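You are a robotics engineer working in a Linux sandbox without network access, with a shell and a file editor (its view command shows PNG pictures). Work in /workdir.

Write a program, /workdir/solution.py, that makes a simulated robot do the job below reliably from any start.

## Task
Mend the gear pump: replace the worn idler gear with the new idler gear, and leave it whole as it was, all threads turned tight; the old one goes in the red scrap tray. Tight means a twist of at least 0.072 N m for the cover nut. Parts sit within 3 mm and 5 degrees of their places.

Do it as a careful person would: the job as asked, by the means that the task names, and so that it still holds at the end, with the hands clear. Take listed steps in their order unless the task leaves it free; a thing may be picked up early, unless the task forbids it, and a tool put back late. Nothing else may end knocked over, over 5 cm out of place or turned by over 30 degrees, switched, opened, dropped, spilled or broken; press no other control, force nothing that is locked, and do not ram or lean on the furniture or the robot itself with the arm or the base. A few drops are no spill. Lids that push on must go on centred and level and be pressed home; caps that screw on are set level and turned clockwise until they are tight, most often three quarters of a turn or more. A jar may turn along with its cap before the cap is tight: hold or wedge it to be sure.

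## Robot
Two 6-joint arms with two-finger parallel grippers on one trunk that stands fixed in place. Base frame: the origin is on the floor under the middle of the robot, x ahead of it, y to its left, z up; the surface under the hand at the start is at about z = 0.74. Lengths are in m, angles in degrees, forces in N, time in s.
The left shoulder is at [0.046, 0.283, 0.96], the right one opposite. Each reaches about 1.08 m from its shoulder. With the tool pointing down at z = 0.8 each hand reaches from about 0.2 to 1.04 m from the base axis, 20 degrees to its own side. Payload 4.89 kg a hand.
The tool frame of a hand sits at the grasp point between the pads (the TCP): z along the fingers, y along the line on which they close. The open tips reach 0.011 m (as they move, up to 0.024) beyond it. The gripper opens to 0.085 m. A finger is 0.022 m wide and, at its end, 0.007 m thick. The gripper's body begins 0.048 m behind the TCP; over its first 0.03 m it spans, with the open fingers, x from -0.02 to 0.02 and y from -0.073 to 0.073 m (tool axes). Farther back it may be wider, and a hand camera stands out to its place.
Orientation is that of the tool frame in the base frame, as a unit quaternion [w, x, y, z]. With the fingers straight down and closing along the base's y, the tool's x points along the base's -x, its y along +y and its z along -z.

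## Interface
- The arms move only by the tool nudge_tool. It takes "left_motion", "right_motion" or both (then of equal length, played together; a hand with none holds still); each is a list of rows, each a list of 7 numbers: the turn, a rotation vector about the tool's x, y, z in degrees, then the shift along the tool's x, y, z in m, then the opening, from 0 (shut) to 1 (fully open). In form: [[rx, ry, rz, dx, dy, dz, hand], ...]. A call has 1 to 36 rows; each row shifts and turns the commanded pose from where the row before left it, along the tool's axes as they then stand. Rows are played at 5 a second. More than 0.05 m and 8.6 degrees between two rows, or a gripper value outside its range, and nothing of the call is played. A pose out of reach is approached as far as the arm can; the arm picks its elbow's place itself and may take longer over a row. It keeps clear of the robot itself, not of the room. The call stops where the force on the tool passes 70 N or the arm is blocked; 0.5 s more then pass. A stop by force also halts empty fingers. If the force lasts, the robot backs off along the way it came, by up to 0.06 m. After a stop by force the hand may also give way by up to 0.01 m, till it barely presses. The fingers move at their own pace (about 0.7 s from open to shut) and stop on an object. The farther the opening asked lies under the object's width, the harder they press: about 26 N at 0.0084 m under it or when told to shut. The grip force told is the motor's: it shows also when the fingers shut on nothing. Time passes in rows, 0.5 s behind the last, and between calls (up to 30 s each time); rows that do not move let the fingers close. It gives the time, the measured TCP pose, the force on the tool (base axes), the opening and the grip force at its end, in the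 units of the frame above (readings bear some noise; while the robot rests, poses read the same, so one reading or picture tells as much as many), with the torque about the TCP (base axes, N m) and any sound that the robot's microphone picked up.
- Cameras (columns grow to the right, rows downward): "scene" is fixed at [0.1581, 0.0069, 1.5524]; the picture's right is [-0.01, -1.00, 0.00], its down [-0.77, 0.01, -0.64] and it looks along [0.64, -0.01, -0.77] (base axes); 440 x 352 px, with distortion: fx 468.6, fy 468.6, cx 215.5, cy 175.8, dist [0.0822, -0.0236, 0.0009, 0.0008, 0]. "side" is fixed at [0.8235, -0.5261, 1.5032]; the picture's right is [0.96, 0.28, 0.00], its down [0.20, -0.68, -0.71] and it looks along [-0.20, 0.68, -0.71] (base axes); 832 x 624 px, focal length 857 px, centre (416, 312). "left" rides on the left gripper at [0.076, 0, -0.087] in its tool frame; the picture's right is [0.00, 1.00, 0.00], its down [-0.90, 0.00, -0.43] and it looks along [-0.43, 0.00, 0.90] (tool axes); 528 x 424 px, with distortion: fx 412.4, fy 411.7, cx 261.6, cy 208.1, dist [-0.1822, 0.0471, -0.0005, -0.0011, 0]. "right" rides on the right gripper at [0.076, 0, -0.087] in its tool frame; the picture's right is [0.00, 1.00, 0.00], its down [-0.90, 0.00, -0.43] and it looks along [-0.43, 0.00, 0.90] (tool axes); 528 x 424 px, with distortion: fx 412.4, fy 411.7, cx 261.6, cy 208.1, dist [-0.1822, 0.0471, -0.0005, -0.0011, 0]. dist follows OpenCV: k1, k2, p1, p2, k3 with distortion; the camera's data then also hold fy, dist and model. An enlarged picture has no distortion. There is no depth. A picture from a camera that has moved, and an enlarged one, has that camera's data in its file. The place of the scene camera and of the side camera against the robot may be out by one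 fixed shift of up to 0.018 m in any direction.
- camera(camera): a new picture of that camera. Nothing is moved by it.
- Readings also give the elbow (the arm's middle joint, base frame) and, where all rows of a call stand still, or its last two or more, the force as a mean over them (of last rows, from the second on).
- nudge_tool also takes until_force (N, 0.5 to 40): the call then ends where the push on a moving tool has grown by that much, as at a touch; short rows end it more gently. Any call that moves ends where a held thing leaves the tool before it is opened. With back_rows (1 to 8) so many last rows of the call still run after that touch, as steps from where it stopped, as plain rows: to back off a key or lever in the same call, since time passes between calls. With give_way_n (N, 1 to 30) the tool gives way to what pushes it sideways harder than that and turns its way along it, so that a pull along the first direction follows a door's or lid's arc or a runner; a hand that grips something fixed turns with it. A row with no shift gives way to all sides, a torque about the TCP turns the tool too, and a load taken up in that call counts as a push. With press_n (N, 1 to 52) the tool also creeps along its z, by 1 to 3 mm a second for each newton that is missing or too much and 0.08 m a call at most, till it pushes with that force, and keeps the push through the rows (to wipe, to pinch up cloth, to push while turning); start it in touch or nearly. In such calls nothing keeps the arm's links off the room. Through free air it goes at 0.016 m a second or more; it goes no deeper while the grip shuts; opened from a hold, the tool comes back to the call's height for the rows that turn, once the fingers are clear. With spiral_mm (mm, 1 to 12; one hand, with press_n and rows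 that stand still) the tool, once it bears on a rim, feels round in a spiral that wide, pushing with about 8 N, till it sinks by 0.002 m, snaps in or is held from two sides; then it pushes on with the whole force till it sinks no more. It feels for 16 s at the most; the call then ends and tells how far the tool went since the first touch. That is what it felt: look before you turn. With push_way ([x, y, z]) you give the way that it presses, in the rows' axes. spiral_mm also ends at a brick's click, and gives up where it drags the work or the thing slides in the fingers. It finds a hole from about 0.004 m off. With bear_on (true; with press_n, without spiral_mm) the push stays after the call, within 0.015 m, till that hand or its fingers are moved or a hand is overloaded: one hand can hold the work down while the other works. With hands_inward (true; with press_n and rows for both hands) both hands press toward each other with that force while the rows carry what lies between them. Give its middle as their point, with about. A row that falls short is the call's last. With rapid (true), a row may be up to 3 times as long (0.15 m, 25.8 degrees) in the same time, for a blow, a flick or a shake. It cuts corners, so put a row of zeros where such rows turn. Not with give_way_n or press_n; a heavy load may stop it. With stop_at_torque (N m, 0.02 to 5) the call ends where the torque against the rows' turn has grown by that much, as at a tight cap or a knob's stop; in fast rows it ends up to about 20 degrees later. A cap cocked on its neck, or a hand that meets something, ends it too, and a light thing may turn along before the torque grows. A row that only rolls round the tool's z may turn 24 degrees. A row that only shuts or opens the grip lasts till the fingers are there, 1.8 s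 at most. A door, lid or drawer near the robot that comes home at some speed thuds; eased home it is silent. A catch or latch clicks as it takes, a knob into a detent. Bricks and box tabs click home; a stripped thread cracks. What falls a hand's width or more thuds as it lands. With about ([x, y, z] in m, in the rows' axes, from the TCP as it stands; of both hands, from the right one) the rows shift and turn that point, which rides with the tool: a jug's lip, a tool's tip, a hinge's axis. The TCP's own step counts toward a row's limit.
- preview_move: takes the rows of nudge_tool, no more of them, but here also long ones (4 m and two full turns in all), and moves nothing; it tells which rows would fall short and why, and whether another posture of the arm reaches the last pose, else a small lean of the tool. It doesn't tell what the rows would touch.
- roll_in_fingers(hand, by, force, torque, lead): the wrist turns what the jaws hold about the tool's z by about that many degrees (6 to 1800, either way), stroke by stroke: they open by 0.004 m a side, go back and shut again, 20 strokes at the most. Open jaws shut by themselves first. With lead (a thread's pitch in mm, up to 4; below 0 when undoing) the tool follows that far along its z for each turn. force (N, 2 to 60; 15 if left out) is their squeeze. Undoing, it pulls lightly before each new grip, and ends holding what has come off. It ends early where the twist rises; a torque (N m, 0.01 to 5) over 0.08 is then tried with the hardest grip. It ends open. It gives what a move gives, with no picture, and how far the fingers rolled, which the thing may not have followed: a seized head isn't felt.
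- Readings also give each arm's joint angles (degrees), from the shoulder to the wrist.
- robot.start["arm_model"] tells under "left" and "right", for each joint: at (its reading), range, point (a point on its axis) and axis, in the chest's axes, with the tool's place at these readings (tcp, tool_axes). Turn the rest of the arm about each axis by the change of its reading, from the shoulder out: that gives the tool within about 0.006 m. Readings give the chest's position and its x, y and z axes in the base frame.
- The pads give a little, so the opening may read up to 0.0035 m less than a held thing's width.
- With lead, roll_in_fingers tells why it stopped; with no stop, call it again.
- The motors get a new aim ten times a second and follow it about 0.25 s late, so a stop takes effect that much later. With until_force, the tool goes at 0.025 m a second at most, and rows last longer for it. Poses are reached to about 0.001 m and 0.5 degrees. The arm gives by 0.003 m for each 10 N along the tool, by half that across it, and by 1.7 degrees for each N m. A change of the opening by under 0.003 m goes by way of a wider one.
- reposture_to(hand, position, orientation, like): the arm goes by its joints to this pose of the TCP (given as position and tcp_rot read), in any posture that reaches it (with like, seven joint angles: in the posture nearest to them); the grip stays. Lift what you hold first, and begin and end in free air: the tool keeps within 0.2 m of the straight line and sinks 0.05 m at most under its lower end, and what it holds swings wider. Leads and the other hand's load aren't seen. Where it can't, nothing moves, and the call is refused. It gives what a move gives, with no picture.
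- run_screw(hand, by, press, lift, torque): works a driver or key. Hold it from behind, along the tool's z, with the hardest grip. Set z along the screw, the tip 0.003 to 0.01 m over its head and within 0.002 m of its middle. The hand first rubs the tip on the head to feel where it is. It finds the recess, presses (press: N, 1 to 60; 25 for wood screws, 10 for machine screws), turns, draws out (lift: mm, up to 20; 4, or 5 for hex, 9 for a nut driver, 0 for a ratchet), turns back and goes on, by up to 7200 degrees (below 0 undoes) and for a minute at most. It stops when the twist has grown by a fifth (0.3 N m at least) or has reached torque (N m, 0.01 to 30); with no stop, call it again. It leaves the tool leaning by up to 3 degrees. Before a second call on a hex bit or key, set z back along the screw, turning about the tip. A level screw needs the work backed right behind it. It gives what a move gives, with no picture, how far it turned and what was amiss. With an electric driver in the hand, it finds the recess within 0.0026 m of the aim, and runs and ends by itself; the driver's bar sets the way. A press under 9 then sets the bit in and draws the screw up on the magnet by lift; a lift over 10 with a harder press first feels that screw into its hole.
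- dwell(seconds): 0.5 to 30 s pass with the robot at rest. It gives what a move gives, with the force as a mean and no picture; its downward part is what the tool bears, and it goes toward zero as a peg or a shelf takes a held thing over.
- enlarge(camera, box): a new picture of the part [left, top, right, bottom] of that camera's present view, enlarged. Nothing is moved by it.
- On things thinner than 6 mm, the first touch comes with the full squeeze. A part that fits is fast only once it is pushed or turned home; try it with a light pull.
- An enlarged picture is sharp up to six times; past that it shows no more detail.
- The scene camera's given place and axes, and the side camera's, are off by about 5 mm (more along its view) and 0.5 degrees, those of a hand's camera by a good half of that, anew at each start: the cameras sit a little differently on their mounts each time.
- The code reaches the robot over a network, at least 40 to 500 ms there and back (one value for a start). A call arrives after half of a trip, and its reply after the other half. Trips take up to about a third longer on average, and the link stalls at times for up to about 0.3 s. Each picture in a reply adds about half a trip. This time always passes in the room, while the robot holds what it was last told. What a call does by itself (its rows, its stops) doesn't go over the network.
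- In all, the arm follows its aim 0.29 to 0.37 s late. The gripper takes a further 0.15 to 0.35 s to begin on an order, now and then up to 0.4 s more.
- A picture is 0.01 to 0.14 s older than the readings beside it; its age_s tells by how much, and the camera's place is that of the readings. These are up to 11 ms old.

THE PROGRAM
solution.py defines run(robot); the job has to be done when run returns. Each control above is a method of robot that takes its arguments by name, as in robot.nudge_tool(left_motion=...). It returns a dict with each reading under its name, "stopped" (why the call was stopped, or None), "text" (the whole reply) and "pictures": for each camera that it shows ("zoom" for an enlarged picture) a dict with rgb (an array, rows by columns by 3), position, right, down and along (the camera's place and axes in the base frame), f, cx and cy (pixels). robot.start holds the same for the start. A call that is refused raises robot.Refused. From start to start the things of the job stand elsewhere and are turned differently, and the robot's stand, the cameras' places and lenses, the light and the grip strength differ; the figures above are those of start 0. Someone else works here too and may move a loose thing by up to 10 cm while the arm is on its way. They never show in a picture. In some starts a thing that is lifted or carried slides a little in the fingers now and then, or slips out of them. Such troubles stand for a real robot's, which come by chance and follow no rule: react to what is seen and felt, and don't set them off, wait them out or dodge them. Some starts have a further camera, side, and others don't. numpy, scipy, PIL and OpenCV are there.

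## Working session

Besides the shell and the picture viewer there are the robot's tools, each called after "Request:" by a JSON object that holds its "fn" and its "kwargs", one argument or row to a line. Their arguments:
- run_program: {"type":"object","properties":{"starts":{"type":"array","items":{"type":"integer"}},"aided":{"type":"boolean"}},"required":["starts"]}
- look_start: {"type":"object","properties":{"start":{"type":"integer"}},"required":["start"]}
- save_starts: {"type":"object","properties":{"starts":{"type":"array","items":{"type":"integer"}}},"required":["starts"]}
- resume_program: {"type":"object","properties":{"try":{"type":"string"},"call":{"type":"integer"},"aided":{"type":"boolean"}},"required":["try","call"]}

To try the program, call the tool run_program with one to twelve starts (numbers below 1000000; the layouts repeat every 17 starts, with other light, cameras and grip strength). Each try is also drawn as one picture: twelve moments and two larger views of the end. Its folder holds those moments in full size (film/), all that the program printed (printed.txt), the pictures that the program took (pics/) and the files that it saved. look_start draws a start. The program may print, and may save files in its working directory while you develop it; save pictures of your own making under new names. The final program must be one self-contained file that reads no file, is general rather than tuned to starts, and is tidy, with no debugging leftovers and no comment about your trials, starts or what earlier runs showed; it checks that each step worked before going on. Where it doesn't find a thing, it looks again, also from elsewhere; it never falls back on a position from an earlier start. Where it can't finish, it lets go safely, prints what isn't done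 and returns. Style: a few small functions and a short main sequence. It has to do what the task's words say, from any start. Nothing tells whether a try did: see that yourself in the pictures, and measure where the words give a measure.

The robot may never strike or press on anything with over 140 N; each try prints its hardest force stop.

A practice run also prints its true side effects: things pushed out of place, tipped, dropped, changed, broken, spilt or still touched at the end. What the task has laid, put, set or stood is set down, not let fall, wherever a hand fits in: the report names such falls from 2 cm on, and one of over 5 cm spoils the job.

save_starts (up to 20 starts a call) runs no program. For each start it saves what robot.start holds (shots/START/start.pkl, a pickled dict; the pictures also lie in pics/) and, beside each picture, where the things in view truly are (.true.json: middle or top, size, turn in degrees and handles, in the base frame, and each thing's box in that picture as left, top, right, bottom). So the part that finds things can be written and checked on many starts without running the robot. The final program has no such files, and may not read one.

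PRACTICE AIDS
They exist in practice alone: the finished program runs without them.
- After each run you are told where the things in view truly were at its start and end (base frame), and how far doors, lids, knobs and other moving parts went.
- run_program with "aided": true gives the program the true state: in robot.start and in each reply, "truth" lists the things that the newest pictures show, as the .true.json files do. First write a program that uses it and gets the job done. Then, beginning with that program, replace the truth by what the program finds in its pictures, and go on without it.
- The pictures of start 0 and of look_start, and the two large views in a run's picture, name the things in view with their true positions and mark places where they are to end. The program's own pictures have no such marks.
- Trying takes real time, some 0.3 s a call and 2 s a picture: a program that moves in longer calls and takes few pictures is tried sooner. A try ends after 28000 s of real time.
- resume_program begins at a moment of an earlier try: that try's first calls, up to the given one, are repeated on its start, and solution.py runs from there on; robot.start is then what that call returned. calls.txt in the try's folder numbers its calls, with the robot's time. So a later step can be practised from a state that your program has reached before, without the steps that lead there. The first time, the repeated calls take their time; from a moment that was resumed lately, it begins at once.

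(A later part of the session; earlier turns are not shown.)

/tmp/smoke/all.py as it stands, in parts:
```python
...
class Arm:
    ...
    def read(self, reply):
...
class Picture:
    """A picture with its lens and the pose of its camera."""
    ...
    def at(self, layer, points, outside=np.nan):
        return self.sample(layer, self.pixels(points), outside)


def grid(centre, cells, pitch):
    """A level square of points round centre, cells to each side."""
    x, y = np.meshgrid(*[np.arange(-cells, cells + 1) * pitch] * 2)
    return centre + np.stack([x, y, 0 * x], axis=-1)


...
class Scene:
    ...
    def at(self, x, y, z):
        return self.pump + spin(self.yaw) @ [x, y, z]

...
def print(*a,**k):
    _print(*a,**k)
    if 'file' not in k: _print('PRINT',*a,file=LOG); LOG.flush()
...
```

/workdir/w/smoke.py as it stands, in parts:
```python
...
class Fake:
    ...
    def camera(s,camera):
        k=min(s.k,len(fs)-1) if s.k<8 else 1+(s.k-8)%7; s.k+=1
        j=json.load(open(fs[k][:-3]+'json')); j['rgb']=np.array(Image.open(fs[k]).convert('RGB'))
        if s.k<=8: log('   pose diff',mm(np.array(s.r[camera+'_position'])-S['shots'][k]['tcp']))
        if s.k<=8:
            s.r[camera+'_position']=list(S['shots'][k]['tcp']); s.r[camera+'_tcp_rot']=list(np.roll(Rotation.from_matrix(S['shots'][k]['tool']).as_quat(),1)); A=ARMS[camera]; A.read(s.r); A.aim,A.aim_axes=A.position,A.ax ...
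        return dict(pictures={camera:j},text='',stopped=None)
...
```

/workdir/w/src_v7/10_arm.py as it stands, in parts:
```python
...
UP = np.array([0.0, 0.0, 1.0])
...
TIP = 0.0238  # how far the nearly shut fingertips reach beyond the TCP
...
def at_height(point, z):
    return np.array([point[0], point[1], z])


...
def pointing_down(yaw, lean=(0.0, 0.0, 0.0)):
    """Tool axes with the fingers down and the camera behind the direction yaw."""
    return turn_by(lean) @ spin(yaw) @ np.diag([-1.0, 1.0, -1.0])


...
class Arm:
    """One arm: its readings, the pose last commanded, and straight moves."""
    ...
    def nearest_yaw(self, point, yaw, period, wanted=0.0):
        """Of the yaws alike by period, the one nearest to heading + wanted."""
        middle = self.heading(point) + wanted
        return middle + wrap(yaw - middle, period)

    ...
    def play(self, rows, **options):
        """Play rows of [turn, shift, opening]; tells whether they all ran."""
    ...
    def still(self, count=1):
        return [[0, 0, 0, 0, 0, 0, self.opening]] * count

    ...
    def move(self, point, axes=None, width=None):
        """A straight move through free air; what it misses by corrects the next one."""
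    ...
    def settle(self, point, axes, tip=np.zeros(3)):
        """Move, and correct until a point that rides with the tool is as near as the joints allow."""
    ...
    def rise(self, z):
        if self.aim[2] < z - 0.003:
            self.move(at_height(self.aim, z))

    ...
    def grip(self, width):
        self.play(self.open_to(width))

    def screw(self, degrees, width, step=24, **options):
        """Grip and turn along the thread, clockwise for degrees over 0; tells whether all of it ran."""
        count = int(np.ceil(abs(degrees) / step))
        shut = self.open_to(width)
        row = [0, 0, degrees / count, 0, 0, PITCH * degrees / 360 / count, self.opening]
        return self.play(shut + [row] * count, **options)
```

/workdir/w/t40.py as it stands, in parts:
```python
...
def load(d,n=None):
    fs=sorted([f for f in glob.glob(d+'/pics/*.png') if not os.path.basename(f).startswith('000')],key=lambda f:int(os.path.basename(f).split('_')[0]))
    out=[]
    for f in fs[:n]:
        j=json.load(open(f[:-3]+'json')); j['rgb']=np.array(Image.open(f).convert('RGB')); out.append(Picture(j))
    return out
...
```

View /workdir/w/m2.png

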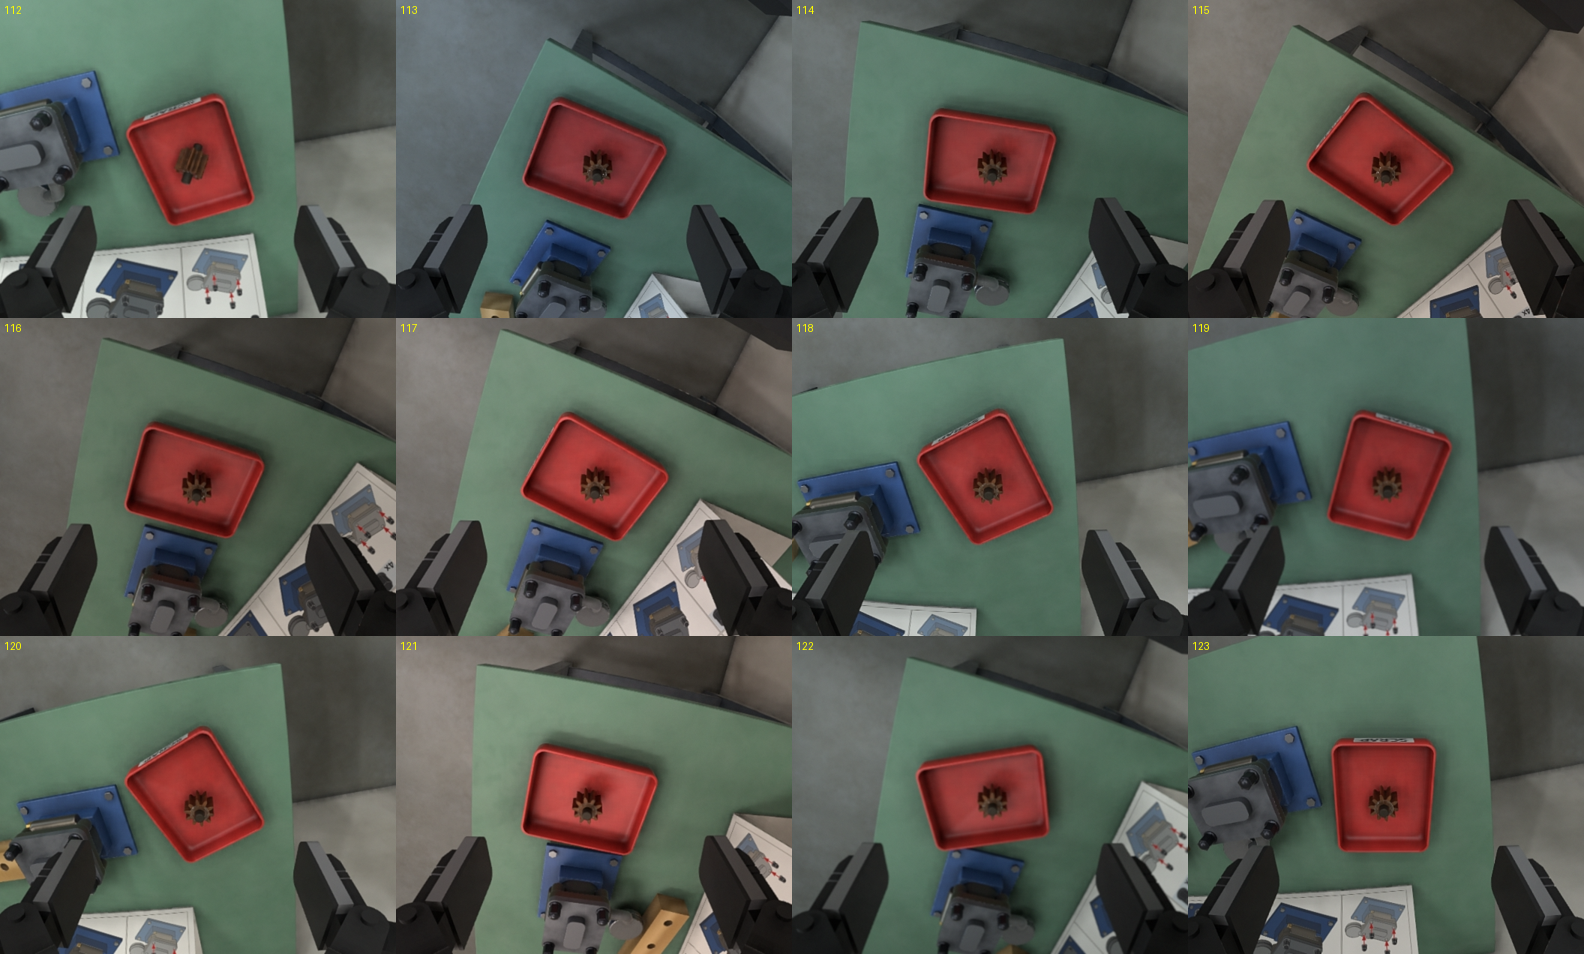

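```bash
cd /workdir && cat > w/t47.py <<'EOF'
import sys,glob,os,json; from PIL import Image,ImageDraw
exec(open('w/t40.py').read().split("if __name__")[0])
tiles=[]
for n in sys.argv[2:]:
    d=f'runs/{sys.argv[1]}_start{n}'
    L=[l.split() for l in open(d+'/calls.txt')]; C=[int(l[0]) for l in L if l[3]=='camera']
    fs=sorted([f for f in glob.glob(d+'/pics/*.png') if not os.path.basename(f).startswith('000')],key=lambda f:int(os.path.basename(f).split('_')[0]))
    k=[i for i in range(19,len(C)-1) if 8<=C[i+1]-C[i]<=11 and C[i]>250][0]
    def get(k):
        j=json.load(open(fs[k][:-3]+'json')); j['rgb']=np.array(Image.open(fs[k]).convert('RGB')); return Picture(j)
    p=get(k); c=p.position+p.axes[:,2]*(0.75-p.position[2])/p.axes[2,2]
    col=[]
    for q in (get(k),get(k+2)):
        im=Image.fromarray(q.at(q.rgb,grid(c,130,0.0009),0).clip(0,255).astype(np.uint8)); ImageDraw.Draw(im).text((3,3),n,fill='yellow'); col.append(np.array(im))
    tiles.append(np.vstack(col))
Image.fromarray(np.hstack(tiles)).save('w/m.png')
EOF
python w/t47.py 028 112 114 117 119
```

```text
(no output)
```

View /workdir/w/m.png

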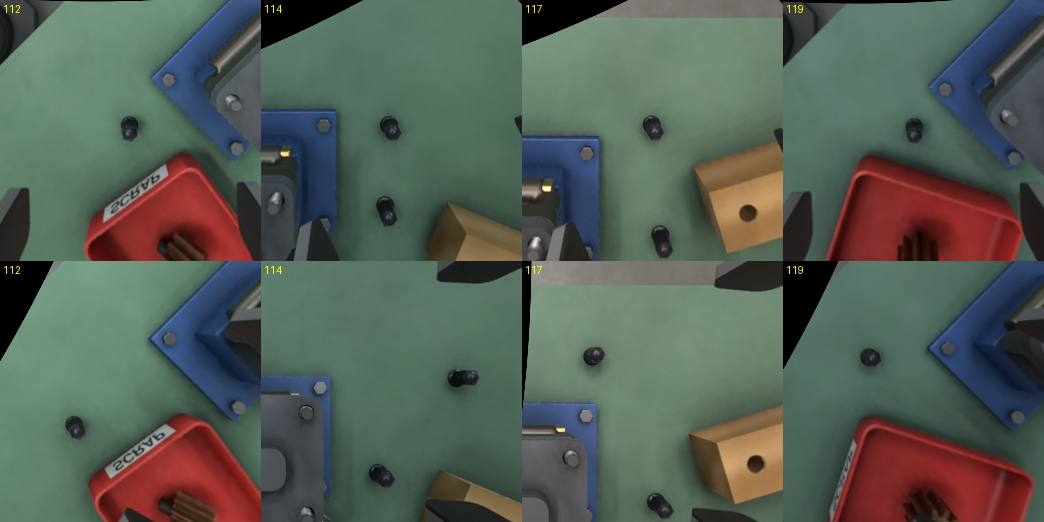

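Request:
{"fn": "run_program", "kwargs": {
  "starts": [124,125,126,127,128,129,130,131,132,133,134,135]
}}

```text
start 124: the program ran to its end; ended at 1248 s after 453 calls; force stops 0; side effects: none; picture: runs/029_start124/film.png
truly, at the start (base frame, m): new idler gear middle [0.743, 0.468, 0.79], turned 4.0 degrees; pump cover middle [0.57, 0.512, 0.827], turned 0.0 degrees; cover nut middle [0.53, 0.482, 0.836], turned 0.0 degrees; cover nut middle [0.53, 0.542, 0.836], turned 0.0 degrees; cover nut middle [0.61, 0.482, 0.836], turned 0.0 degrees; cover nut middle [0.61, 0.542, 0.836], turned 0.0 degrees; scrap top [0.368, 0.516, 0.744], turned -13.0 degrees; red scrap tray middle [0.368, 0.516, 0.755], turned -13.0 degrees; leaflet middle [0.657, 0.746, 0.873], turned 5.0 degrees
truly, at the end (base frame, m): new idler gear middle [0.586, 0.512, 0.804], turned -20.0 degrees; pump cover middle [0.571, 0.512, 0.827], turned 0.0 degrees; cover nut middle [0.53, 0.482, 0.836], turned -155.0 degrees; cover nut middle [0.53, 0.542, 0.836], turned -146.0 degrees; cover nut middle [0.61, 0.482, 0.836], turned -159.0 degrees; cover nut middle [0.61, 0.542, 0.836], turned -150.0 degrees; worn idler gear middle [0.362, 0.521, 0.77], turned 17.0 degrees; scrap top [0.368, 0.516, 0.744], turned -13.0 degrees; red scrap tray middle [0.368, 0.516, 0.755], turned -13.0 degrees; leaflet middle [0.657, 0.746, 0.873], turned 5.0 degrees
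screw_on, nut 1: the fingers did not shut on it
The pump is mended.

start 125: the program ran to its end; ended at 997 s after 423 calls; force stops 0; side effects: none; picture: runs/029_start125/film.png
truly, at the start (base frame, m): new idler gear middle [0.633, -0.266, 0.79], turned -35.0 degrees; pump cover middle [0.624, -0.112, 0.827], turned -45.0 degrees; cover nut middle [0.574, -0.105, 0.836], turned -45.0 degrees; cover nut middle [0.617, -0.062, 0.836], turned -45.0 degrees; cover nut middle [0.631, -0.161, 0.836], turned -45.0 degrees; cover nut middle [0.673, -0.119, 0.836], turned -45.0 degrees; scrap top [0.523, 0.076, 0.744], turned -57.0 degrees; red scrap tray middle [0.523, 0.076, 0.755], turned -57.0 degrees; gear block middle [0.682, -0.3, 0.758], turned -35.0 degrees; leaflet middle [0.888, -0.057, 0.873], turned -37.0 degrees
truly, at the end (base frame, m): new idler gear middle [0.635, -0.122, 0.804], turned -28.0 degrees; pump cover middle [0.624, -0.112, 0.827], turned -45.0 degrees; cover nut middle [0.574, -0.105, 0.836], turned -158.0 degrees; cover nut middle [0.617, -0.062, 0.836], turned -158.0 degrees; cover nut middle [0.631, -0.161, 0.836], turned -165.0 degrees; cover nut middle [0.673, -0.119, 0.836], turned -163.0 degrees; worn idler gear middle [0.522, 0.077, 0.77], turned -27.0 degrees; scrap top [0.523, 0.076, 0.744], turned -57.0 degrees; red scrap tray middle [0.523, 0.076, 0.755], turned -57.0 degrees; leaflet middle [0.888, -0.057, 0.873], turned -37.0 degrees
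The pump is mended.

start 126: the program ran to its end; ended at 1034 s after 406 calls; force stops 0; side effects: none; picture: runs/029_start126/film.png
truly, at the start (base frame, m): new idler gear middle [0.685, -0.27, 0.79], turned -42.0 degrees; pump cover middle [0.659, -0.076, 0.827], turned -45.0 degrees; cover nut middle [0.61, -0.069, 0.836], turned -45.0 degrees; cover nut middle [0.652, -0.027, 0.836], turned -45.0 degrees; cover nut middle [0.666, -0.126, 0.836], turned -45.0 degrees; cover nut middle [0.709, -0.083, 0.836], turned -45.0 degrees; scrap top [0.521, 0.028, 0.744], turned -59.0 degrees; gear block middle [0.73, -0.31, 0.758], turned -42.0 degrees; red scrap tray middle [0.521, 0.028, 0.755], turned -59.0 degrees
truly, at the end (base frame, m): new idler gear middle [0.67, -0.088, 0.804], turned -28.0 degrees; pump cover middle [0.658, -0.077, 0.827], turned -45.0 degrees; cover nut middle [0.61, -0.069, 0.836], turned -155.0 degrees; cover nut middle [0.652, -0.027, 0.836], turned -155.0 degrees; cover nut middle [0.666, -0.126, 0.836], turned -163.0 degrees; cover nut middle [0.709, -0.083, 0.836], turned -159.0 degrees; worn idler gear middle [0.524, 0.03, 0.77], turned -28.0 degrees; scrap top [0.521, 0.029, 0.744], turned -59.0 degrees; red scrap tray middle [0.521, 0.029, 0.755], turned -59.0 degrees
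The pump is mended.

start 127: the program ran to its end; ended at 1020 s after 420 calls; force stops 0; side effects: none; picture: runs/029_start127/film.png
truly, at the start (base frame, m): new idler gear middle [0.822, -0.097, 0.79], turned -64.0 degrees; pump cover middle [0.765, 0.03, 0.827], turned -45.0 degrees; cover nut middle [0.716, 0.037, 0.836], turned -45.0 degrees; cover nut middle [0.758, 0.079, 0.836], turned -45.0 degrees; cover nut middle [0.772, -0.02, 0.836], turned -45.0 degrees; cover nut middle [0.815, 0.023, 0.836], turned -45.0 degrees; scrap top [0.606, 0.157, 0.744], turned -45.0 degrees; gear block middle [0.848, -0.151, 0.758], turned -64.0 degrees; red scrap tray middle [0.606, 0.157, 0.755], turned -45.0 degrees; leaflet middle [0.914, 0.236, 0.873], turned -64.0 degrees
truly, at the end (base frame, m): new idler gear middle [0.776, 0.018, 0.804], turned -96.0 degrees; pump cover middle [0.765, 0.029, 0.827], turned -45.0 degrees; cover nut middle [0.716, 0.037, 0.836], turned 146.0 degrees; cover nut middle [0.758, 0.079, 0.836], turned 146.0 degrees; cover nut middle [0.772, -0.02, 0.836], turned -173.0 degrees; cover nut middle [0.815, 0.023, 0.836], turned 144.0 degrees; worn idler gear middle [0.607, 0.158, 0.77], turned -27.0 degrees; scrap top [0.606, 0.157, 0.744], turned -45.0 degrees; red scrap tray middle [0.606, 0.157, 0.755], turned -45.0 degrees; leaflet middle [0.914, 0.236, 0.873], turned -64.0 degrees
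The pump is mended.

start 128: the program ran to its end; ended at 1004 s after 405 calls; force stops 0; side effects: none; picture: runs/029_start128/film.png
truly, at the start (base frame, m): new idler gear middle [0.726, 0.498, 0.79], turned -25.0 degrees; pump cover middle [0.57, 0.362, 0.827], turned 0.0 degrees; cover nut middle [0.53, 0.332, 0.836], turned 0.0 degrees; cover nut middle [0.53, 0.392, 0.836], turned 0.0 degrees; cover nut middle [0.61, 0.332, 0.836], turned 0.0 degrees; cover nut middle [0.61, 0.392, 0.836], turned 0.0 degrees; scrap top [0.39, 0.418, 0.744], turned 13.0 degrees; leaflet middle [0.517, 0.675, 0.873], turned -2.0 degrees; red scrap tray middle [0.39, 0.418, 0.755], turned 13.0 degrees
truly, at the end (base frame, m): new idler gear middle [0.585, 0.362, 0.804], turned -52.0 degrees; pump cover middle [0.57, 0.361, 0.827], turned 0.0 degrees; cover nut middle [0.53, 0.332, 0.836], turned -113.0 degrees; cover nut middle [0.53, 0.392, 0.836], turned 14.0 degrees; cover nut middle [0.61, 0.332, 0.836], turned -112.0 degrees; cover nut middle [0.61, 0.392, 0.836], turned -124.0 degrees; worn idler gear middle [0.388, 0.425, 0.77], turned 18.0 degrees; scrap top [0.39, 0.418, 0.744], turned 13.0 degrees; red scrap tray middle [0.39, 0.418, 0.755], turned 13.0 degrees; leaflet middle [0.517, 0.675, 0.873], turned -2.0 degrees
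The pump is mended.

start 129: the program ran to its end; ended at 1330 s after 500 calls; force stops 0; side effects: none; picture: runs/029_start129/film.png
truly, at the start (base frame, m): new idler gear middle [0.922, -0.076, 0.79], turned -72.0 degrees; pump cover middle [0.694, -0.041, 0.827], turned -45.0 degrees; cover nut middle [0.645, -0.034, 0.836], turned -45.0 degrees; cover nut middle [0.687, 0.008, 0.836], turned -45.0 degrees; cover nut middle [0.701, -0.091, 0.836], turned -45.0 degrees; cover nut middle [0.744, -0.048, 0.836], turned -45.0 degrees; scrap top [0.633, 0.133, 0.744], turned -36.0 degrees; red scrap tray middle [0.633, 0.133, 0.755], turned -36.0 degrees; leaflet middle [0.898, 0.188, 0.873], turned -47.0 degrees
truly, at the end (base frame, m): new idler gear middle [0.705, -0.052, 0.804], turned -101.0 degrees; pump cover middle [0.694, -0.041, 0.827], turned -45.0 degrees; cover nut middle [0.645, -0.034, 0.836], turned 146.0 degrees; cover nut middle [0.687, 0.008, 0.836], turned 12.0 degrees; cover nut middle [0.701, -0.091, 0.836], turned -161.0 degrees; cover nut middle [0.744, -0.048, 0.836], turned -158.0 degrees; worn idler gear middle [0.635, 0.139, 0.77], turned -28.0 degrees; scrap top [0.633, 0.133, 0.744], turned -36.0 degrees; red scrap tray middle [0.633, 0.133, 0.755], turned -36.0 degrees; leaflet middle [0.898, 0.188, 0.873], turned -47.0 degrees
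screw_on, nut 4: the fingers did not shut on it
The pump is mended.

start 130: the program ran to its end; ended at 1063 s after 398 calls; force stops 0; side effects: none; picture: runs/029_start130/film.png
truly, at the start (base frame, m): new idler gear middle [0.766, 0.464, 0.79], turned 23.0 degrees; pump cover middle [0.62, 0.512, 0.827], turned 0.0 degrees; cover nut middle [0.58, 0.482, 0.836], turned 0.0 degrees; cover nut middle [0.58, 0.542, 0.836], turned 0.0 degrees; cover nut middle [0.66, 0.482, 0.836], turned 0.0 degrees; cover nut middle [0.66, 0.542, 0.836], turned 0.0 degrees; scrap top [0.422, 0.465, 0.744], turned 6.0 degrees; red scrap tray middle [0.422, 0.465, 0.755], turned 6.0 degrees; leaflet middle [0.749, 0.79, 0.873], turned 11.0 degrees
truly, at the end (base frame, m): new idler gear middle [0.636, 0.512, 0.804], turned 17.0 degrees; pump cover middle [0.621, 0.512, 0.827], turned 0.0 degrees; cover nut middle [0.58, 0.482, 0.836], turned -157.0 degrees; cover nut middle [0.58, 0.542, 0.836], turned -150.0 degrees; cover nut middle [0.66, 0.482, 0.836], turned -157.0 degrees; cover nut middle [0.66, 0.542, 0.836], turned -152.0 degrees; worn idler gear middle [0.42, 0.47, 0.77], turned 18.0 degrees; scrap top [0.423, 0.465, 0.744], turned 6.0 degrees; red scrap tray middle [0.422, 0.465, 0.755], turned 6.0 degrees
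The pump is mended.

start 131: the program ran to its end; ended at 998 s after 418 calls; force stops 0; side effects: none; picture: runs/029_start131/film.png
truly, at the start (base frame, m): new idler gear middle [0.812, 0.427, 0.79], turned 23.0 degrees; pump cover middle [0.62, 0.362, 0.827], turned 0.0 degrees; cover nut middle [0.58, 0.332, 0.836], turned 0.0 degrees; cover nut middle [0.58, 0.392, 0.836], turned 0.0 degrees; cover nut middle [0.66, 0.332, 0.836], turned 0.0 degrees; cover nut middle [0.66, 0.392, 0.836], turned 0.0 degrees; scrap top [0.45, 0.382, 0.744], turned 6.0 degrees; red scrap tray middle [0.45, 0.382, 0.755], turned 6.0 degrees
truly, at the end (base frame, m): new idler gear middle [0.635, 0.362, 0.804], turned 17.0 degrees; pump cover middle [0.619, 0.362, 0.827], turned 0.0 degrees; cover nut middle [0.58, 0.332, 0.836], turned -113.0 degrees; cover nut middle [0.58, 0.392, 0.836], turned -165.0 degrees; cover nut middle [0.66, 0.332, 0.836], turned -114.0 degrees; cover nut middle [0.66, 0.392, 0.836], turned -166.0 degrees; worn idler gear middle [0.449, 0.384, 0.77], turned 18.0 degrees; scrap top [0.45, 0.382, 0.744], turned 6.0 degrees; red scrap tray middle [0.45, 0.382, 0.755], turned 6.0 degrees
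The pump is mended.

start 132: the program ran to its end; ended at 1027 s after 418 calls; force stops 0; side effects: none; picture: runs/029_start132/film.png
truly, at the start (base frame, m): new idler gear middle [0.785, 0.491, 0.79], turned -5.0 degrees; pump cover middle [0.62, 0.462, 0.827], turned 0.0 degrees; cover nut middle [0.58, 0.432, 0.836], turned 0.0 degrees; cover nut middle [0.58, 0.492, 0.836], turned 0.0 degrees; cover nut middle [0.66, 0.432, 0.836], turned 0.0 degrees; cover nut middle [0.66, 0.492, 0.836], turned 0.0 degrees; scrap top [0.411, 0.469, 0.744], turned -8.0 degrees; red scrap tray middle [0.411, 0.469, 0.755], turned -8.0 degrees; leaflet middle [0.604, 0.768, 0.873], turned -5.0 degrees
truly, at the end (base frame, m): new idler gear middle [0.636, 0.462, 0.804], turned -17.0 degrees; pump cover middle [0.62, 0.462, 0.827], turned 0.0 degrees; cover nut middle [0.58, 0.432, 0.836], turned -162.0 degrees; cover nut middle [0.58, 0.492, 0.836], turned -157.0 degrees; cover nut middle [0.66, 0.432, 0.836], turned -164.0 degrees; cover nut middle [0.66, 0.492, 0.836], turned -155.0 degrees; worn idler gear middle [0.406, 0.474, 0.77], turned 18.0 degrees; scrap top [0.411, 0.469, 0.744], turned -8.0 degrees; red scrap tray middle [0.411, 0.469, 0.755], turned -8.0 degrees; leaflet middle [0.604, 0.768, 0.873], turned -5.0 degrees
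The pump is mended.

start 133: the program ran to its end; ended at 1046 s after 436 calls; force stops 0; side effects: none; picture: runs/029_start133/film.png
truly, at the start (base frame, m): new idler gear middle [0.768, 0.472, 0.79], turned -6.0 degrees; pump cover middle [0.62, 0.412, 0.827], turned 0.0 degrees; cover nut middle [0.58, 0.382, 0.836], turned 0.0 degrees; cover nut middle [0.58, 0.442, 0.836], turned 0.0 degrees; cover nut middle [0.66, 0.382, 0.836], turned 0.0 degrees; cover nut middle [0.66, 0.442, 0.836], turned 0.0 degrees; scrap top [0.454, 0.399, 0.744], turned 0.0 degrees; leaflet middle [0.586, 0.664, 0.873], turned -9.0 degrees; red scrap tray middle [0.454, 0.399, 0.755], turned 0.0 degrees
truly, at the end (base frame, m): new idler gear middle [0.636, 0.412, 0.804], turned -18.0 degrees; pump cover middle [0.62, 0.412, 0.827], turned 0.0 degrees; cover nut middle [0.58, 0.382, 0.836], turned -167.0 degrees; cover nut middle [0.58, 0.442, 0.836], turned -162.0 degrees; cover nut middle [0.66, 0.382, 0.836], turned -168.0 degrees; cover nut middle [0.66, 0.442, 0.836], turned -164.0 degrees; worn idler gear middle [0.448, 0.405, 0.77], turned 18.0 degrees; scrap top [0.454, 0.399, 0.744], turned 0.0 degrees; red scrap tray middle [0.454, 0.399, 0.755], turned 0.0 degrees; leaflet middle [0.586, 0.664, 0.873], turned -9.0 degrees
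put_in, the cover: it slipped out of the fingers
put_in, the cover: it slipped out of the fingers
The pump is mended.

start 134: the program ran to its end; ended at 1007 s after 416 calls; force stops 0; side effects: none; picture: runs/029_start134/film.png
truly, at the start (base frame, m): new idler gear middle [0.763, 0.402, 0.79], turned -17.0 degrees; pump cover middle [0.57, 0.412, 0.827], turned 0.0 degrees; cover nut middle [0.53, 0.382, 0.836], turned 0.0 degrees; cover nut middle [0.53, 0.442, 0.836], turned 0.0 degrees; cover nut middle [0.61, 0.382, 0.836], turned 0.0 degrees; cover nut middle [0.61, 0.442, 0.836], turned 0.0 degrees; scrap top [0.398, 0.412, 0.744], turned -9.0 degrees; leaflet middle [0.591, 0.646, 0.873], turned -3.0 degrees; red scrap tray middle [0.398, 0.412, 0.755], turned -9.0 degrees
truly, at the end (base frame, m): new idler gear middle [0.586, 0.412, 0.804], turned -18.0 degrees; pump cover middle [0.571, 0.412, 0.827], turned 0.0 degrees; cover nut middle [0.53, 0.382, 0.836], turned -167.0 degrees; cover nut middle [0.53, 0.442, 0.836], turned -157.0 degrees; cover nut middle [0.61, 0.382, 0.836], turned -108.0 degrees; cover nut middle [0.61, 0.442, 0.836], turned -161.0 degrees; worn idler gear middle [0.397, 0.412, 0.77], turned 18.0 degrees; scrap top [0.398, 0.412, 0.744], turned -9.0 degrees; red scrap tray middle [0.398, 0.412, 0.755], turned -9.0 degrees; leaflet middle [0.591, 0.646, 0.873], turned -3.0 degrees
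The pump is mended.

start 135: the program ran to its end; ended at 1135 s after 420 calls; force stops 0; side effects: none; picture: runs/029_start135/film.png
truly, at the start (base frame, m): new idler gear middle [0.828, -0.121, 0.79], turned -78.0 degrees; pump cover middle [0.694, -0.041, 0.827], turned -45.0 degrees; cover nut middle [0.645, -0.034, 0.836], turned -45.0 degrees; cover nut middle [0.687, 0.009, 0.836], turned -45.0 degrees; cover nut middle [0.701, -0.09, 0.836], turned -45.0 degrees; cover nut middle [0.744, -0.048, 0.836], turned -45.0 degrees; scrap top [0.554, 0.081, 0.744], turned -28.0 degrees; gear block middle [0.84, -0.18, 0.758], turned -78.0 degrees; red scrap tray middle [0.554, 0.081, 0.755], turned -28.0 degrees
truly, at the end (base frame, m): new idler gear middle [0.706, -0.052, 0.804], turned -97.0 degrees; pump cover middle [0.695, -0.041, 0.827], turned -45.0 degrees; cover nut middle [0.645, -0.034, 0.836], turned -154.0 degrees; cover nut middle [0.687, 0.009, 0.836], turned -156.0 degrees; cover nut middle [0.701, -0.09, 0.836], turned -160.0 degrees; cover nut middle [0.744, -0.048, 0.836], turned -92.0 degrees; worn idler gear middle [0.553, 0.083, 0.77], turned -27.0 degrees; scrap top [0.554, 0.081, 0.744], turned -28.0 degrees; red scrap tray middle [0.554, 0.081, 0.755], turned -28.0 degrees
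The pump is mended.
```

```bash
cd /workdir && python - <<'EOF'
import numpy as np
for r,ns in (('028',range(112,124)),('029',range(124,136))):
  for n in ns:
    L=[l.split() for l in open(f'runs/{r}_start{n}/calls.txt')]
    t=np.array([float(l[1]) for l in L]); dt=np.diff(t,prepend=0); C=[i for i,l in enumerate(L) if l[3]=='camera']
    out=[]
    for a,b in zip(C,C[1:]):
        if b-a>35 and a>215:
            long=[i for i in range(a,b) if dt[i]>3.9 and i<b-3]; last=max(long); out.append((b-last-8, round(float(dt[last]),1), b))
    print(n,out[-4:] if n in (127,128,129,135) else [o[0] for o in out[-4:]],end=' | ')
EOF
grep -l "break\|loose" w/*.py | head; ls runs | cut -d_ -f1 | uniq -c | tr '\n' ' '
```

```text
112 [5, 4, 5, 5] | 113 [3, 5, 5, 3] | 114 [4, 4, 3, 3] | 115 [6, 3, 4, 4] | 116 [4, 4, 4, 4] | 117 [5, 4, 4, 4] | 118 [5, 3, 3, 3] | 119 [4, 4, 4, 3] | 120 [5, 4, 5, 4] | 121 [3, 5, 3, 4] | 122 [3, 4, 4] | 123 [5, 4, 5, 3] | 124 [4, 6, 6, 4] | 125 [5, 4, 3, 4] | 126 [4, 4, 3, 3] | 127 [(5, 5.6, 279), (4, 4.8, 327), (5, 4.6, 372), (4, 5.4, 416)] | 128 [(5, 4.8, 262), (4, 5.4, 306), (5, 4.5, 356), (4, 4.6, 401)] | 129 [(5, 4.8, 358), (5, 5.2, 406), (2, 3.9, 450), (4, 4.8, 496)] | 130 [4, 3, 5, 3] | 131 [4, 5, 4, 4] | 132 [5, 4, 4, 3] | 133 [5, 4, 4, 5] | 134 [3, 5, 5, 4] | 135 [(6, 5.3, 277), (4, 4.9, 324), (4, 4.8, 371), (4, 4.9, 416)] | w/all.py
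w/c1.py
w/d2.py
w/e2.py
w/e3.py
w/e7.py
w/lib0.py
w/r1.py
w/t31.py
w/t32.py
      1 002       1 003       1 004       1 005       1 006       1 007       1 008       1 009       1 010       1 011       1 012      12 013      12 014       1 015      12 016      12 017       1 018       1 019      12 020      12 021      12 022       1 023       1 024      12 025       1 026      12 027      12 028      12 029 
```

```bash
cd /workdir && cp solution.py w/final_v7.py && cat > w/exp_loose.py <<'EOF'


import pickle
def run(robot):
    s0 = pickle.load(open("/workdir/shots/0/start.pkl", "rb"))
    robot.start = dict(robot.start, arm_model=s0["arm_model"])
    robot.start.setdefault("chest position", s0["chest position"])
    now = dict(robot.start)
    robot.start = s0; arm = Arm(robot, SIDE); arm.read(now); arm.aim, arm.aim_axes = arm.position, arm.axes
    for x, y, yaw in NUTS:
        seat = np.array([x, y, 0.826]); axes = pointing_down(arm.nearest_yaw(seat, yaw + 30, 60))
        arm.rise(0.885); arm.move(at_height(seat, 0.885), axes, 0.022); arm.settle(seat + (TIP + 0.0085) * UP, axes); arm.grip(0)
        T = []
        for _ in range(12):
            arm.screw(-1.5, 0); arm.play(arm.still(3)); T.append(round(-arm.twist, 2))
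        arm.grip(0.022); print(x, y, yaw, T)
    arm.rise(0.95)
EOF
ls runs/029_start12[789]/pics | grep -v 000 | grep png | cut -d_ -f2 | uniq -c; tail -qn1 runs/029_start12[789]/calls.txt
(cat src/10_arm.py w/exp_loose.py; echo 'SIDE="right"; NUTS=[(0.772,-0.02,-173),(0.716,0.037,146),(0.758,0.079,146),(0.815,0.023,144)]') > solution.py
```

```text
     28 right.png
     28 left.png
     57 right.png
420 1019.7 s nudge_tool
405 1003.4 s nudge_tool
500 1330.0 s nudge_tool
```

Request:
{"fn": "resume_program", "kwargs": {
  "try": "029_start127",
  "call": 420,
  "aided": true
}}

```text
start 127: the program ran to its end; ended at 1186 s after 128 calls; force stops 0; side effects: none; picture: runs/030_start127/film.png
truly, at the start (base frame, m): new idler gear middle [0.822, -0.097, 0.79], turned -64.0 degrees; pump cover middle [0.765, 0.03, 0.827], turned -45.0 degrees; cover nut middle [0.716, 0.037, 0.836], turned -45.0 degrees; cover nut middle [0.758, 0.079, 0.836], turned -45.0 degrees; cover nut middle [0.772, -0.02, 0.836], turned -45.0 degrees; cover nut middle [0.815, 0.023, 0.836], turned -45.0 degrees; scrap top [0.606, 0.157, 0.744], turned -45.0 degrees; gear block middle [0.848, -0.151, 0.758], turned -64.0 degrees; red scrap tray middle [0.606, 0.157, 0.755], turned -45.0 degrees; leaflet middle [0.914, 0.236, 0.873], turned -64.0 degrees
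truly, at the end (base frame, m): new idler gear middle [0.776, 0.018, 0.804], turned -96.0 degrees; pump cover middle [0.765, 0.029, 0.827], turned -45.0 degrees; cover nut middle [0.716, 0.037, 0.836], turned 163.0 degrees; cover nut middle [0.758, 0.079, 0.836], turned 163.0 degrees; cover nut middle [0.772, -0.02, 0.836], turned -156.0 degrees; cover nut middle [0.815, 0.023, 0.836], turned 161.0 degrees; worn idler gear middle [0.607, 0.158, 0.77], turned -27.0 degrees; scrap top [0.606, 0.157, 0.744], turned -45.0 degrees; leaflet middle [0.914, 0.236, 0.873], turned -64.0 degrees; gear block middle [0.848, -0.151, 0.758], turned -64.0 degrees; red scrap tray middle [0.606, 0.157, 0.755], turned -45.0 degrees
0.772 -0.02 -173 [0.05, 0.03, 0.1, 0.08, 0.07, 0.03, 0.01, 0.04, 0.05, -0.02, -0.0, -0.0]
0.716 0.037 146 [0.06, 0.07, 0.02, 0.04, 0.04, 0.07, 0.03, 0.04, -0.01, 0.03, 0.01, -0.0]
0.758 0.079 146 [0.04, 0.01, 0.09, 0.06, 0.09, 0.05, 0.05, 0.01, 0.08, 0.02, 0.02, -0.0]
0.815 0.023 144 [0.04, 0.07, 0.08, 0.03, 0.01, 0.02, 0.02, 0.03, -0.02, -0.02, 0.03, 0.03]
```

```bash
cd /workdir && cat > w/exp_loose.py <<'EOF'


import pickle
def run(robot):
    s0 = pickle.load(open("/workdir/shots/0/start.pkl", "rb"))
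    now = dict(robot.start)
    robot.start = s0; arm = Arm(robot, SIDE); arm.read(now); arm.aim, arm.aim_axes = arm.position, arm.axes
    def true_yaw(seat):
        T = [t for t in robot.camera(camera=SIDE).get("truth") or [] if "nut" in t["name"] and np.linalg.norm((np.array(t["centre"]) - seat)[:2]) < 0.01]
        return T[0]["yaw"] if T else np.nan
    def twist():
        T = []
        for _ in range(6):
            arm.play(arm.still()); T.append(arm.twist)
        return np.mean(T)
    for (x, y, yaw), way in zip(NUTS, WAYS):
        seat = np.array([x, y, 0.826]); axes = pointing_down(arm.nearest_yaw(seat, yaw + 30, 60))
        arm.rise(0.885); arm.move(at_height(seat, 0.885), axes, 0.022); arm.settle(seat + (TIP + 0.0085) * UP, axes); arm.grip(0)
        T = [f"{true_yaw(seat)-yaw:.0f}:{twist():.3f}"]
        for _ in range(10):
            arm.screw(way, 0); T.append(f"{true_yaw(seat)-yaw:.0f}:{twist():.3f}")
        arm.grip(0.022); print(way, " ".join(T))
    arm.rise(0.95)
EOF
(cat src/10_arm.py w/exp_loose.py; echo 'SIDE="right"; NUTS=[(0.772,-0.02,-173),(0.716,0.037,146),(0.758,0.079,146),(0.815,0.023,144)]; WAYS=[-1.5,-1.5,1.5,1.5]') > solution.py
```

```text
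(no output)
```

Request:
{"fn": "resume_program", "kwargs": {
  "try": "029_start127",
  "call": 420,
  "aided": true
}}

```text
start 127: the program ran to its end; ended at 1368 s after 376 calls; force stops 0; side effects: none; picture: runs/031_start127/film.png
truly, at the start (base frame, m): new idler gear middle [0.822, -0.097, 0.79], turned -64.0 degrees; pump cover middle [0.765, 0.03, 0.827], turned -45.0 degrees; cover nut middle [0.716, 0.037, 0.836], turned -45.0 degrees; cover nut middle [0.758, 0.079, 0.836], turned -45.0 degrees; cover nut middle [0.772, -0.02, 0.836], turned -45.0 degrees; cover nut middle [0.815, 0.023, 0.836], turned -45.0 degrees; scrap top [0.606, 0.157, 0.744], turned -45.0 degrees; gear block middle [0.848, -0.151, 0.758], turned -64.0 degrees; red scrap tray middle [0.606, 0.157, 0.755], turned -45.0 degrees; leaflet middle [0.914, 0.236, 0.873], turned -64.0 degrees
truly, at the end (base frame, m): pump cover middle [0.765, 0.029, 0.827], turned -45.0 degrees; cover nut middle [0.716, 0.037, 0.836], turned 160.0 degrees; cover nut middle [0.758, 0.079, 0.836], turned 140.0 degrees; cover nut middle [0.772, -0.02, 0.836], turned -159.0 degrees; cover nut middle [0.815, 0.023, 0.836], turned 137.0 degrees; worn idler gear middle [0.607, 0.158, 0.77], turned -27.0 degrees; scrap top [0.606, 0.157, 0.744], turned -45.0 degrees; gear block middle [0.848, -0.151, 0.758], turned -64.0 degrees; leaflet middle [0.914, 0.236, 0.873], turned -64.0 degrees; red scrap tray middle [0.606, 0.157, 0.755], turned -45.0 degrees
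-1.5 0:0.005 0:-0.030 1:-0.045 2:-0.047 4:-0.037 6:-0.038 7:-0.025 9:-0.033 10:-0.028 12:0.000 14:-0.020
-1.5 0:-0.002 0:-0.033 1:-0.052 3:-0.032 4:-0.032 5:-0.033 7:-0.038 9:-0.012 11:-0.020 12:-0.020 14:-0.008
1.5 1:0.030 1:0.055 0:0.097 -1:0.098 -1:0.128 -2:0.125 -3:0.112 -4:0.113 -4:0.103 -5:0.123 -6:0.122
1.5 0:0.008 0:0.065 0:0.088 -1:0.085 -2:0.103 -3:0.113 -4:0.123 -5:0.138 -6:0.110 -7:0.108 -7:0.108
```

```bash
cd /workdir && (cat src/10_arm.py w/exp_loose.py; echo 'SIDE="right"; NUTS=[(0.772,-0.02,-45),(0.716,0.037,-45),(0.758,0.079,-45),(0.815,0.023,-45)]; WAYS=[-1.5,-1.5,1.5,1.5]') > solution.py
```

```text
(no output)
```

Request:
{"fn": "resume_program", "kwargs": {
  "try": "029_start127",
  "call": 16,
  "aided": true
}}

```text
start 127: the program ran to its end; ended at 375 s after 375 calls; force stops 0; side effects: none; picture: runs/032_start127/film.png
truly, at the start (base frame, m): new idler gear middle [0.822, -0.097, 0.79], turned -64.0 degrees; pump cover middle [0.765, 0.03, 0.827], turned -45.0 degrees; cover nut middle [0.716, 0.037, 0.836], turned -45.0 degrees; cover nut middle [0.758, 0.079, 0.836], turned -45.0 degrees; cover nut middle [0.772, -0.02, 0.836], turned -45.0 degrees; cover nut middle [0.815, 0.023, 0.836], turned -45.0 degrees; scrap top [0.606, 0.157, 0.744], turned -45.0 degrees; gear block middle [0.848, -0.151, 0.758], turned -64.0 degrees; red scrap tray middle [0.606, 0.157, 0.755], turned -45.0 degrees; leaflet middle [0.914, 0.236, 0.873], turned -64.0 degrees
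truly, at the end (base frame, m): new idler gear middle [0.822, -0.097, 0.79], turned -64.0 degrees; pump cover middle [0.765, 0.03, 0.827], turned -45.0 degrees; cover nut middle [0.716, 0.037, 0.836], turned -30.0 degrees; cover nut middle [0.758, 0.079, 0.836], turned -56.0 degrees; cover nut middle [0.772, -0.02, 0.836], turned -30.0 degrees; cover nut middle [0.815, 0.023, 0.836], turned -56.0 degrees; scrap top [0.606, 0.157, 0.744], turned -45.0 degrees; gear block middle [0.848, -0.151, 0.758], turned -64.0 degrees; leaflet middle [0.914, 0.236, 0.873], turned -64.0 degrees; red scrap tray middle [0.606, 0.157, 0.755], turned -45.0 degrees
-1.5 0:-0.005 1:-0.022 2:-0.022 4:-0.005 6:-0.017 7:-0.018 9:-0.017 10:0.002 12:-0.002 13:-0.005 15:-0.018
-1.5 0:0.012 1:-0.025 3:-0.020 4:-0.030 6:-0.013 7:-0.020 9:-0.018 10:0.002 12:0.002 13:-0.007 15:-0.012
1.5 0:-0.008 -1:0.045 -2:0.045 -3:0.052 -4:0.058 -5:0.072 -6:0.077 -7:0.080 -8:0.113 -9:0.113 -10:0.120
1.5 0:-0.010 0:0.035 -2:0.042 -2:0.052 -4:0.057 -5:0.058 -6:0.087 -7:0.082 -8:0.077 -9:0.095 -10:0.147
```

```bash
cd /workdir && cat src/*.py > solution.py && cmp solution.py w/final_v7.py && echo same && wc -l solution.py && ls src && grep -n "TIGHT" solution.py && ls
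```

```text
same
1193 solution.py
10_arm.py
20_picture.py
30_parts.py
40_scene.py
50_hand.py
60_job.py
1080:SEATED, TIGHT = 0.11, 0.17  # twists in N m, as the wrist reads them
1148:        if (twist + arm.twist) / 2 > TIGHT or arm.width > before + 0.0014:
__pycache__
log.txt
pics
runs
shots
solution.py
src
start0
w
```

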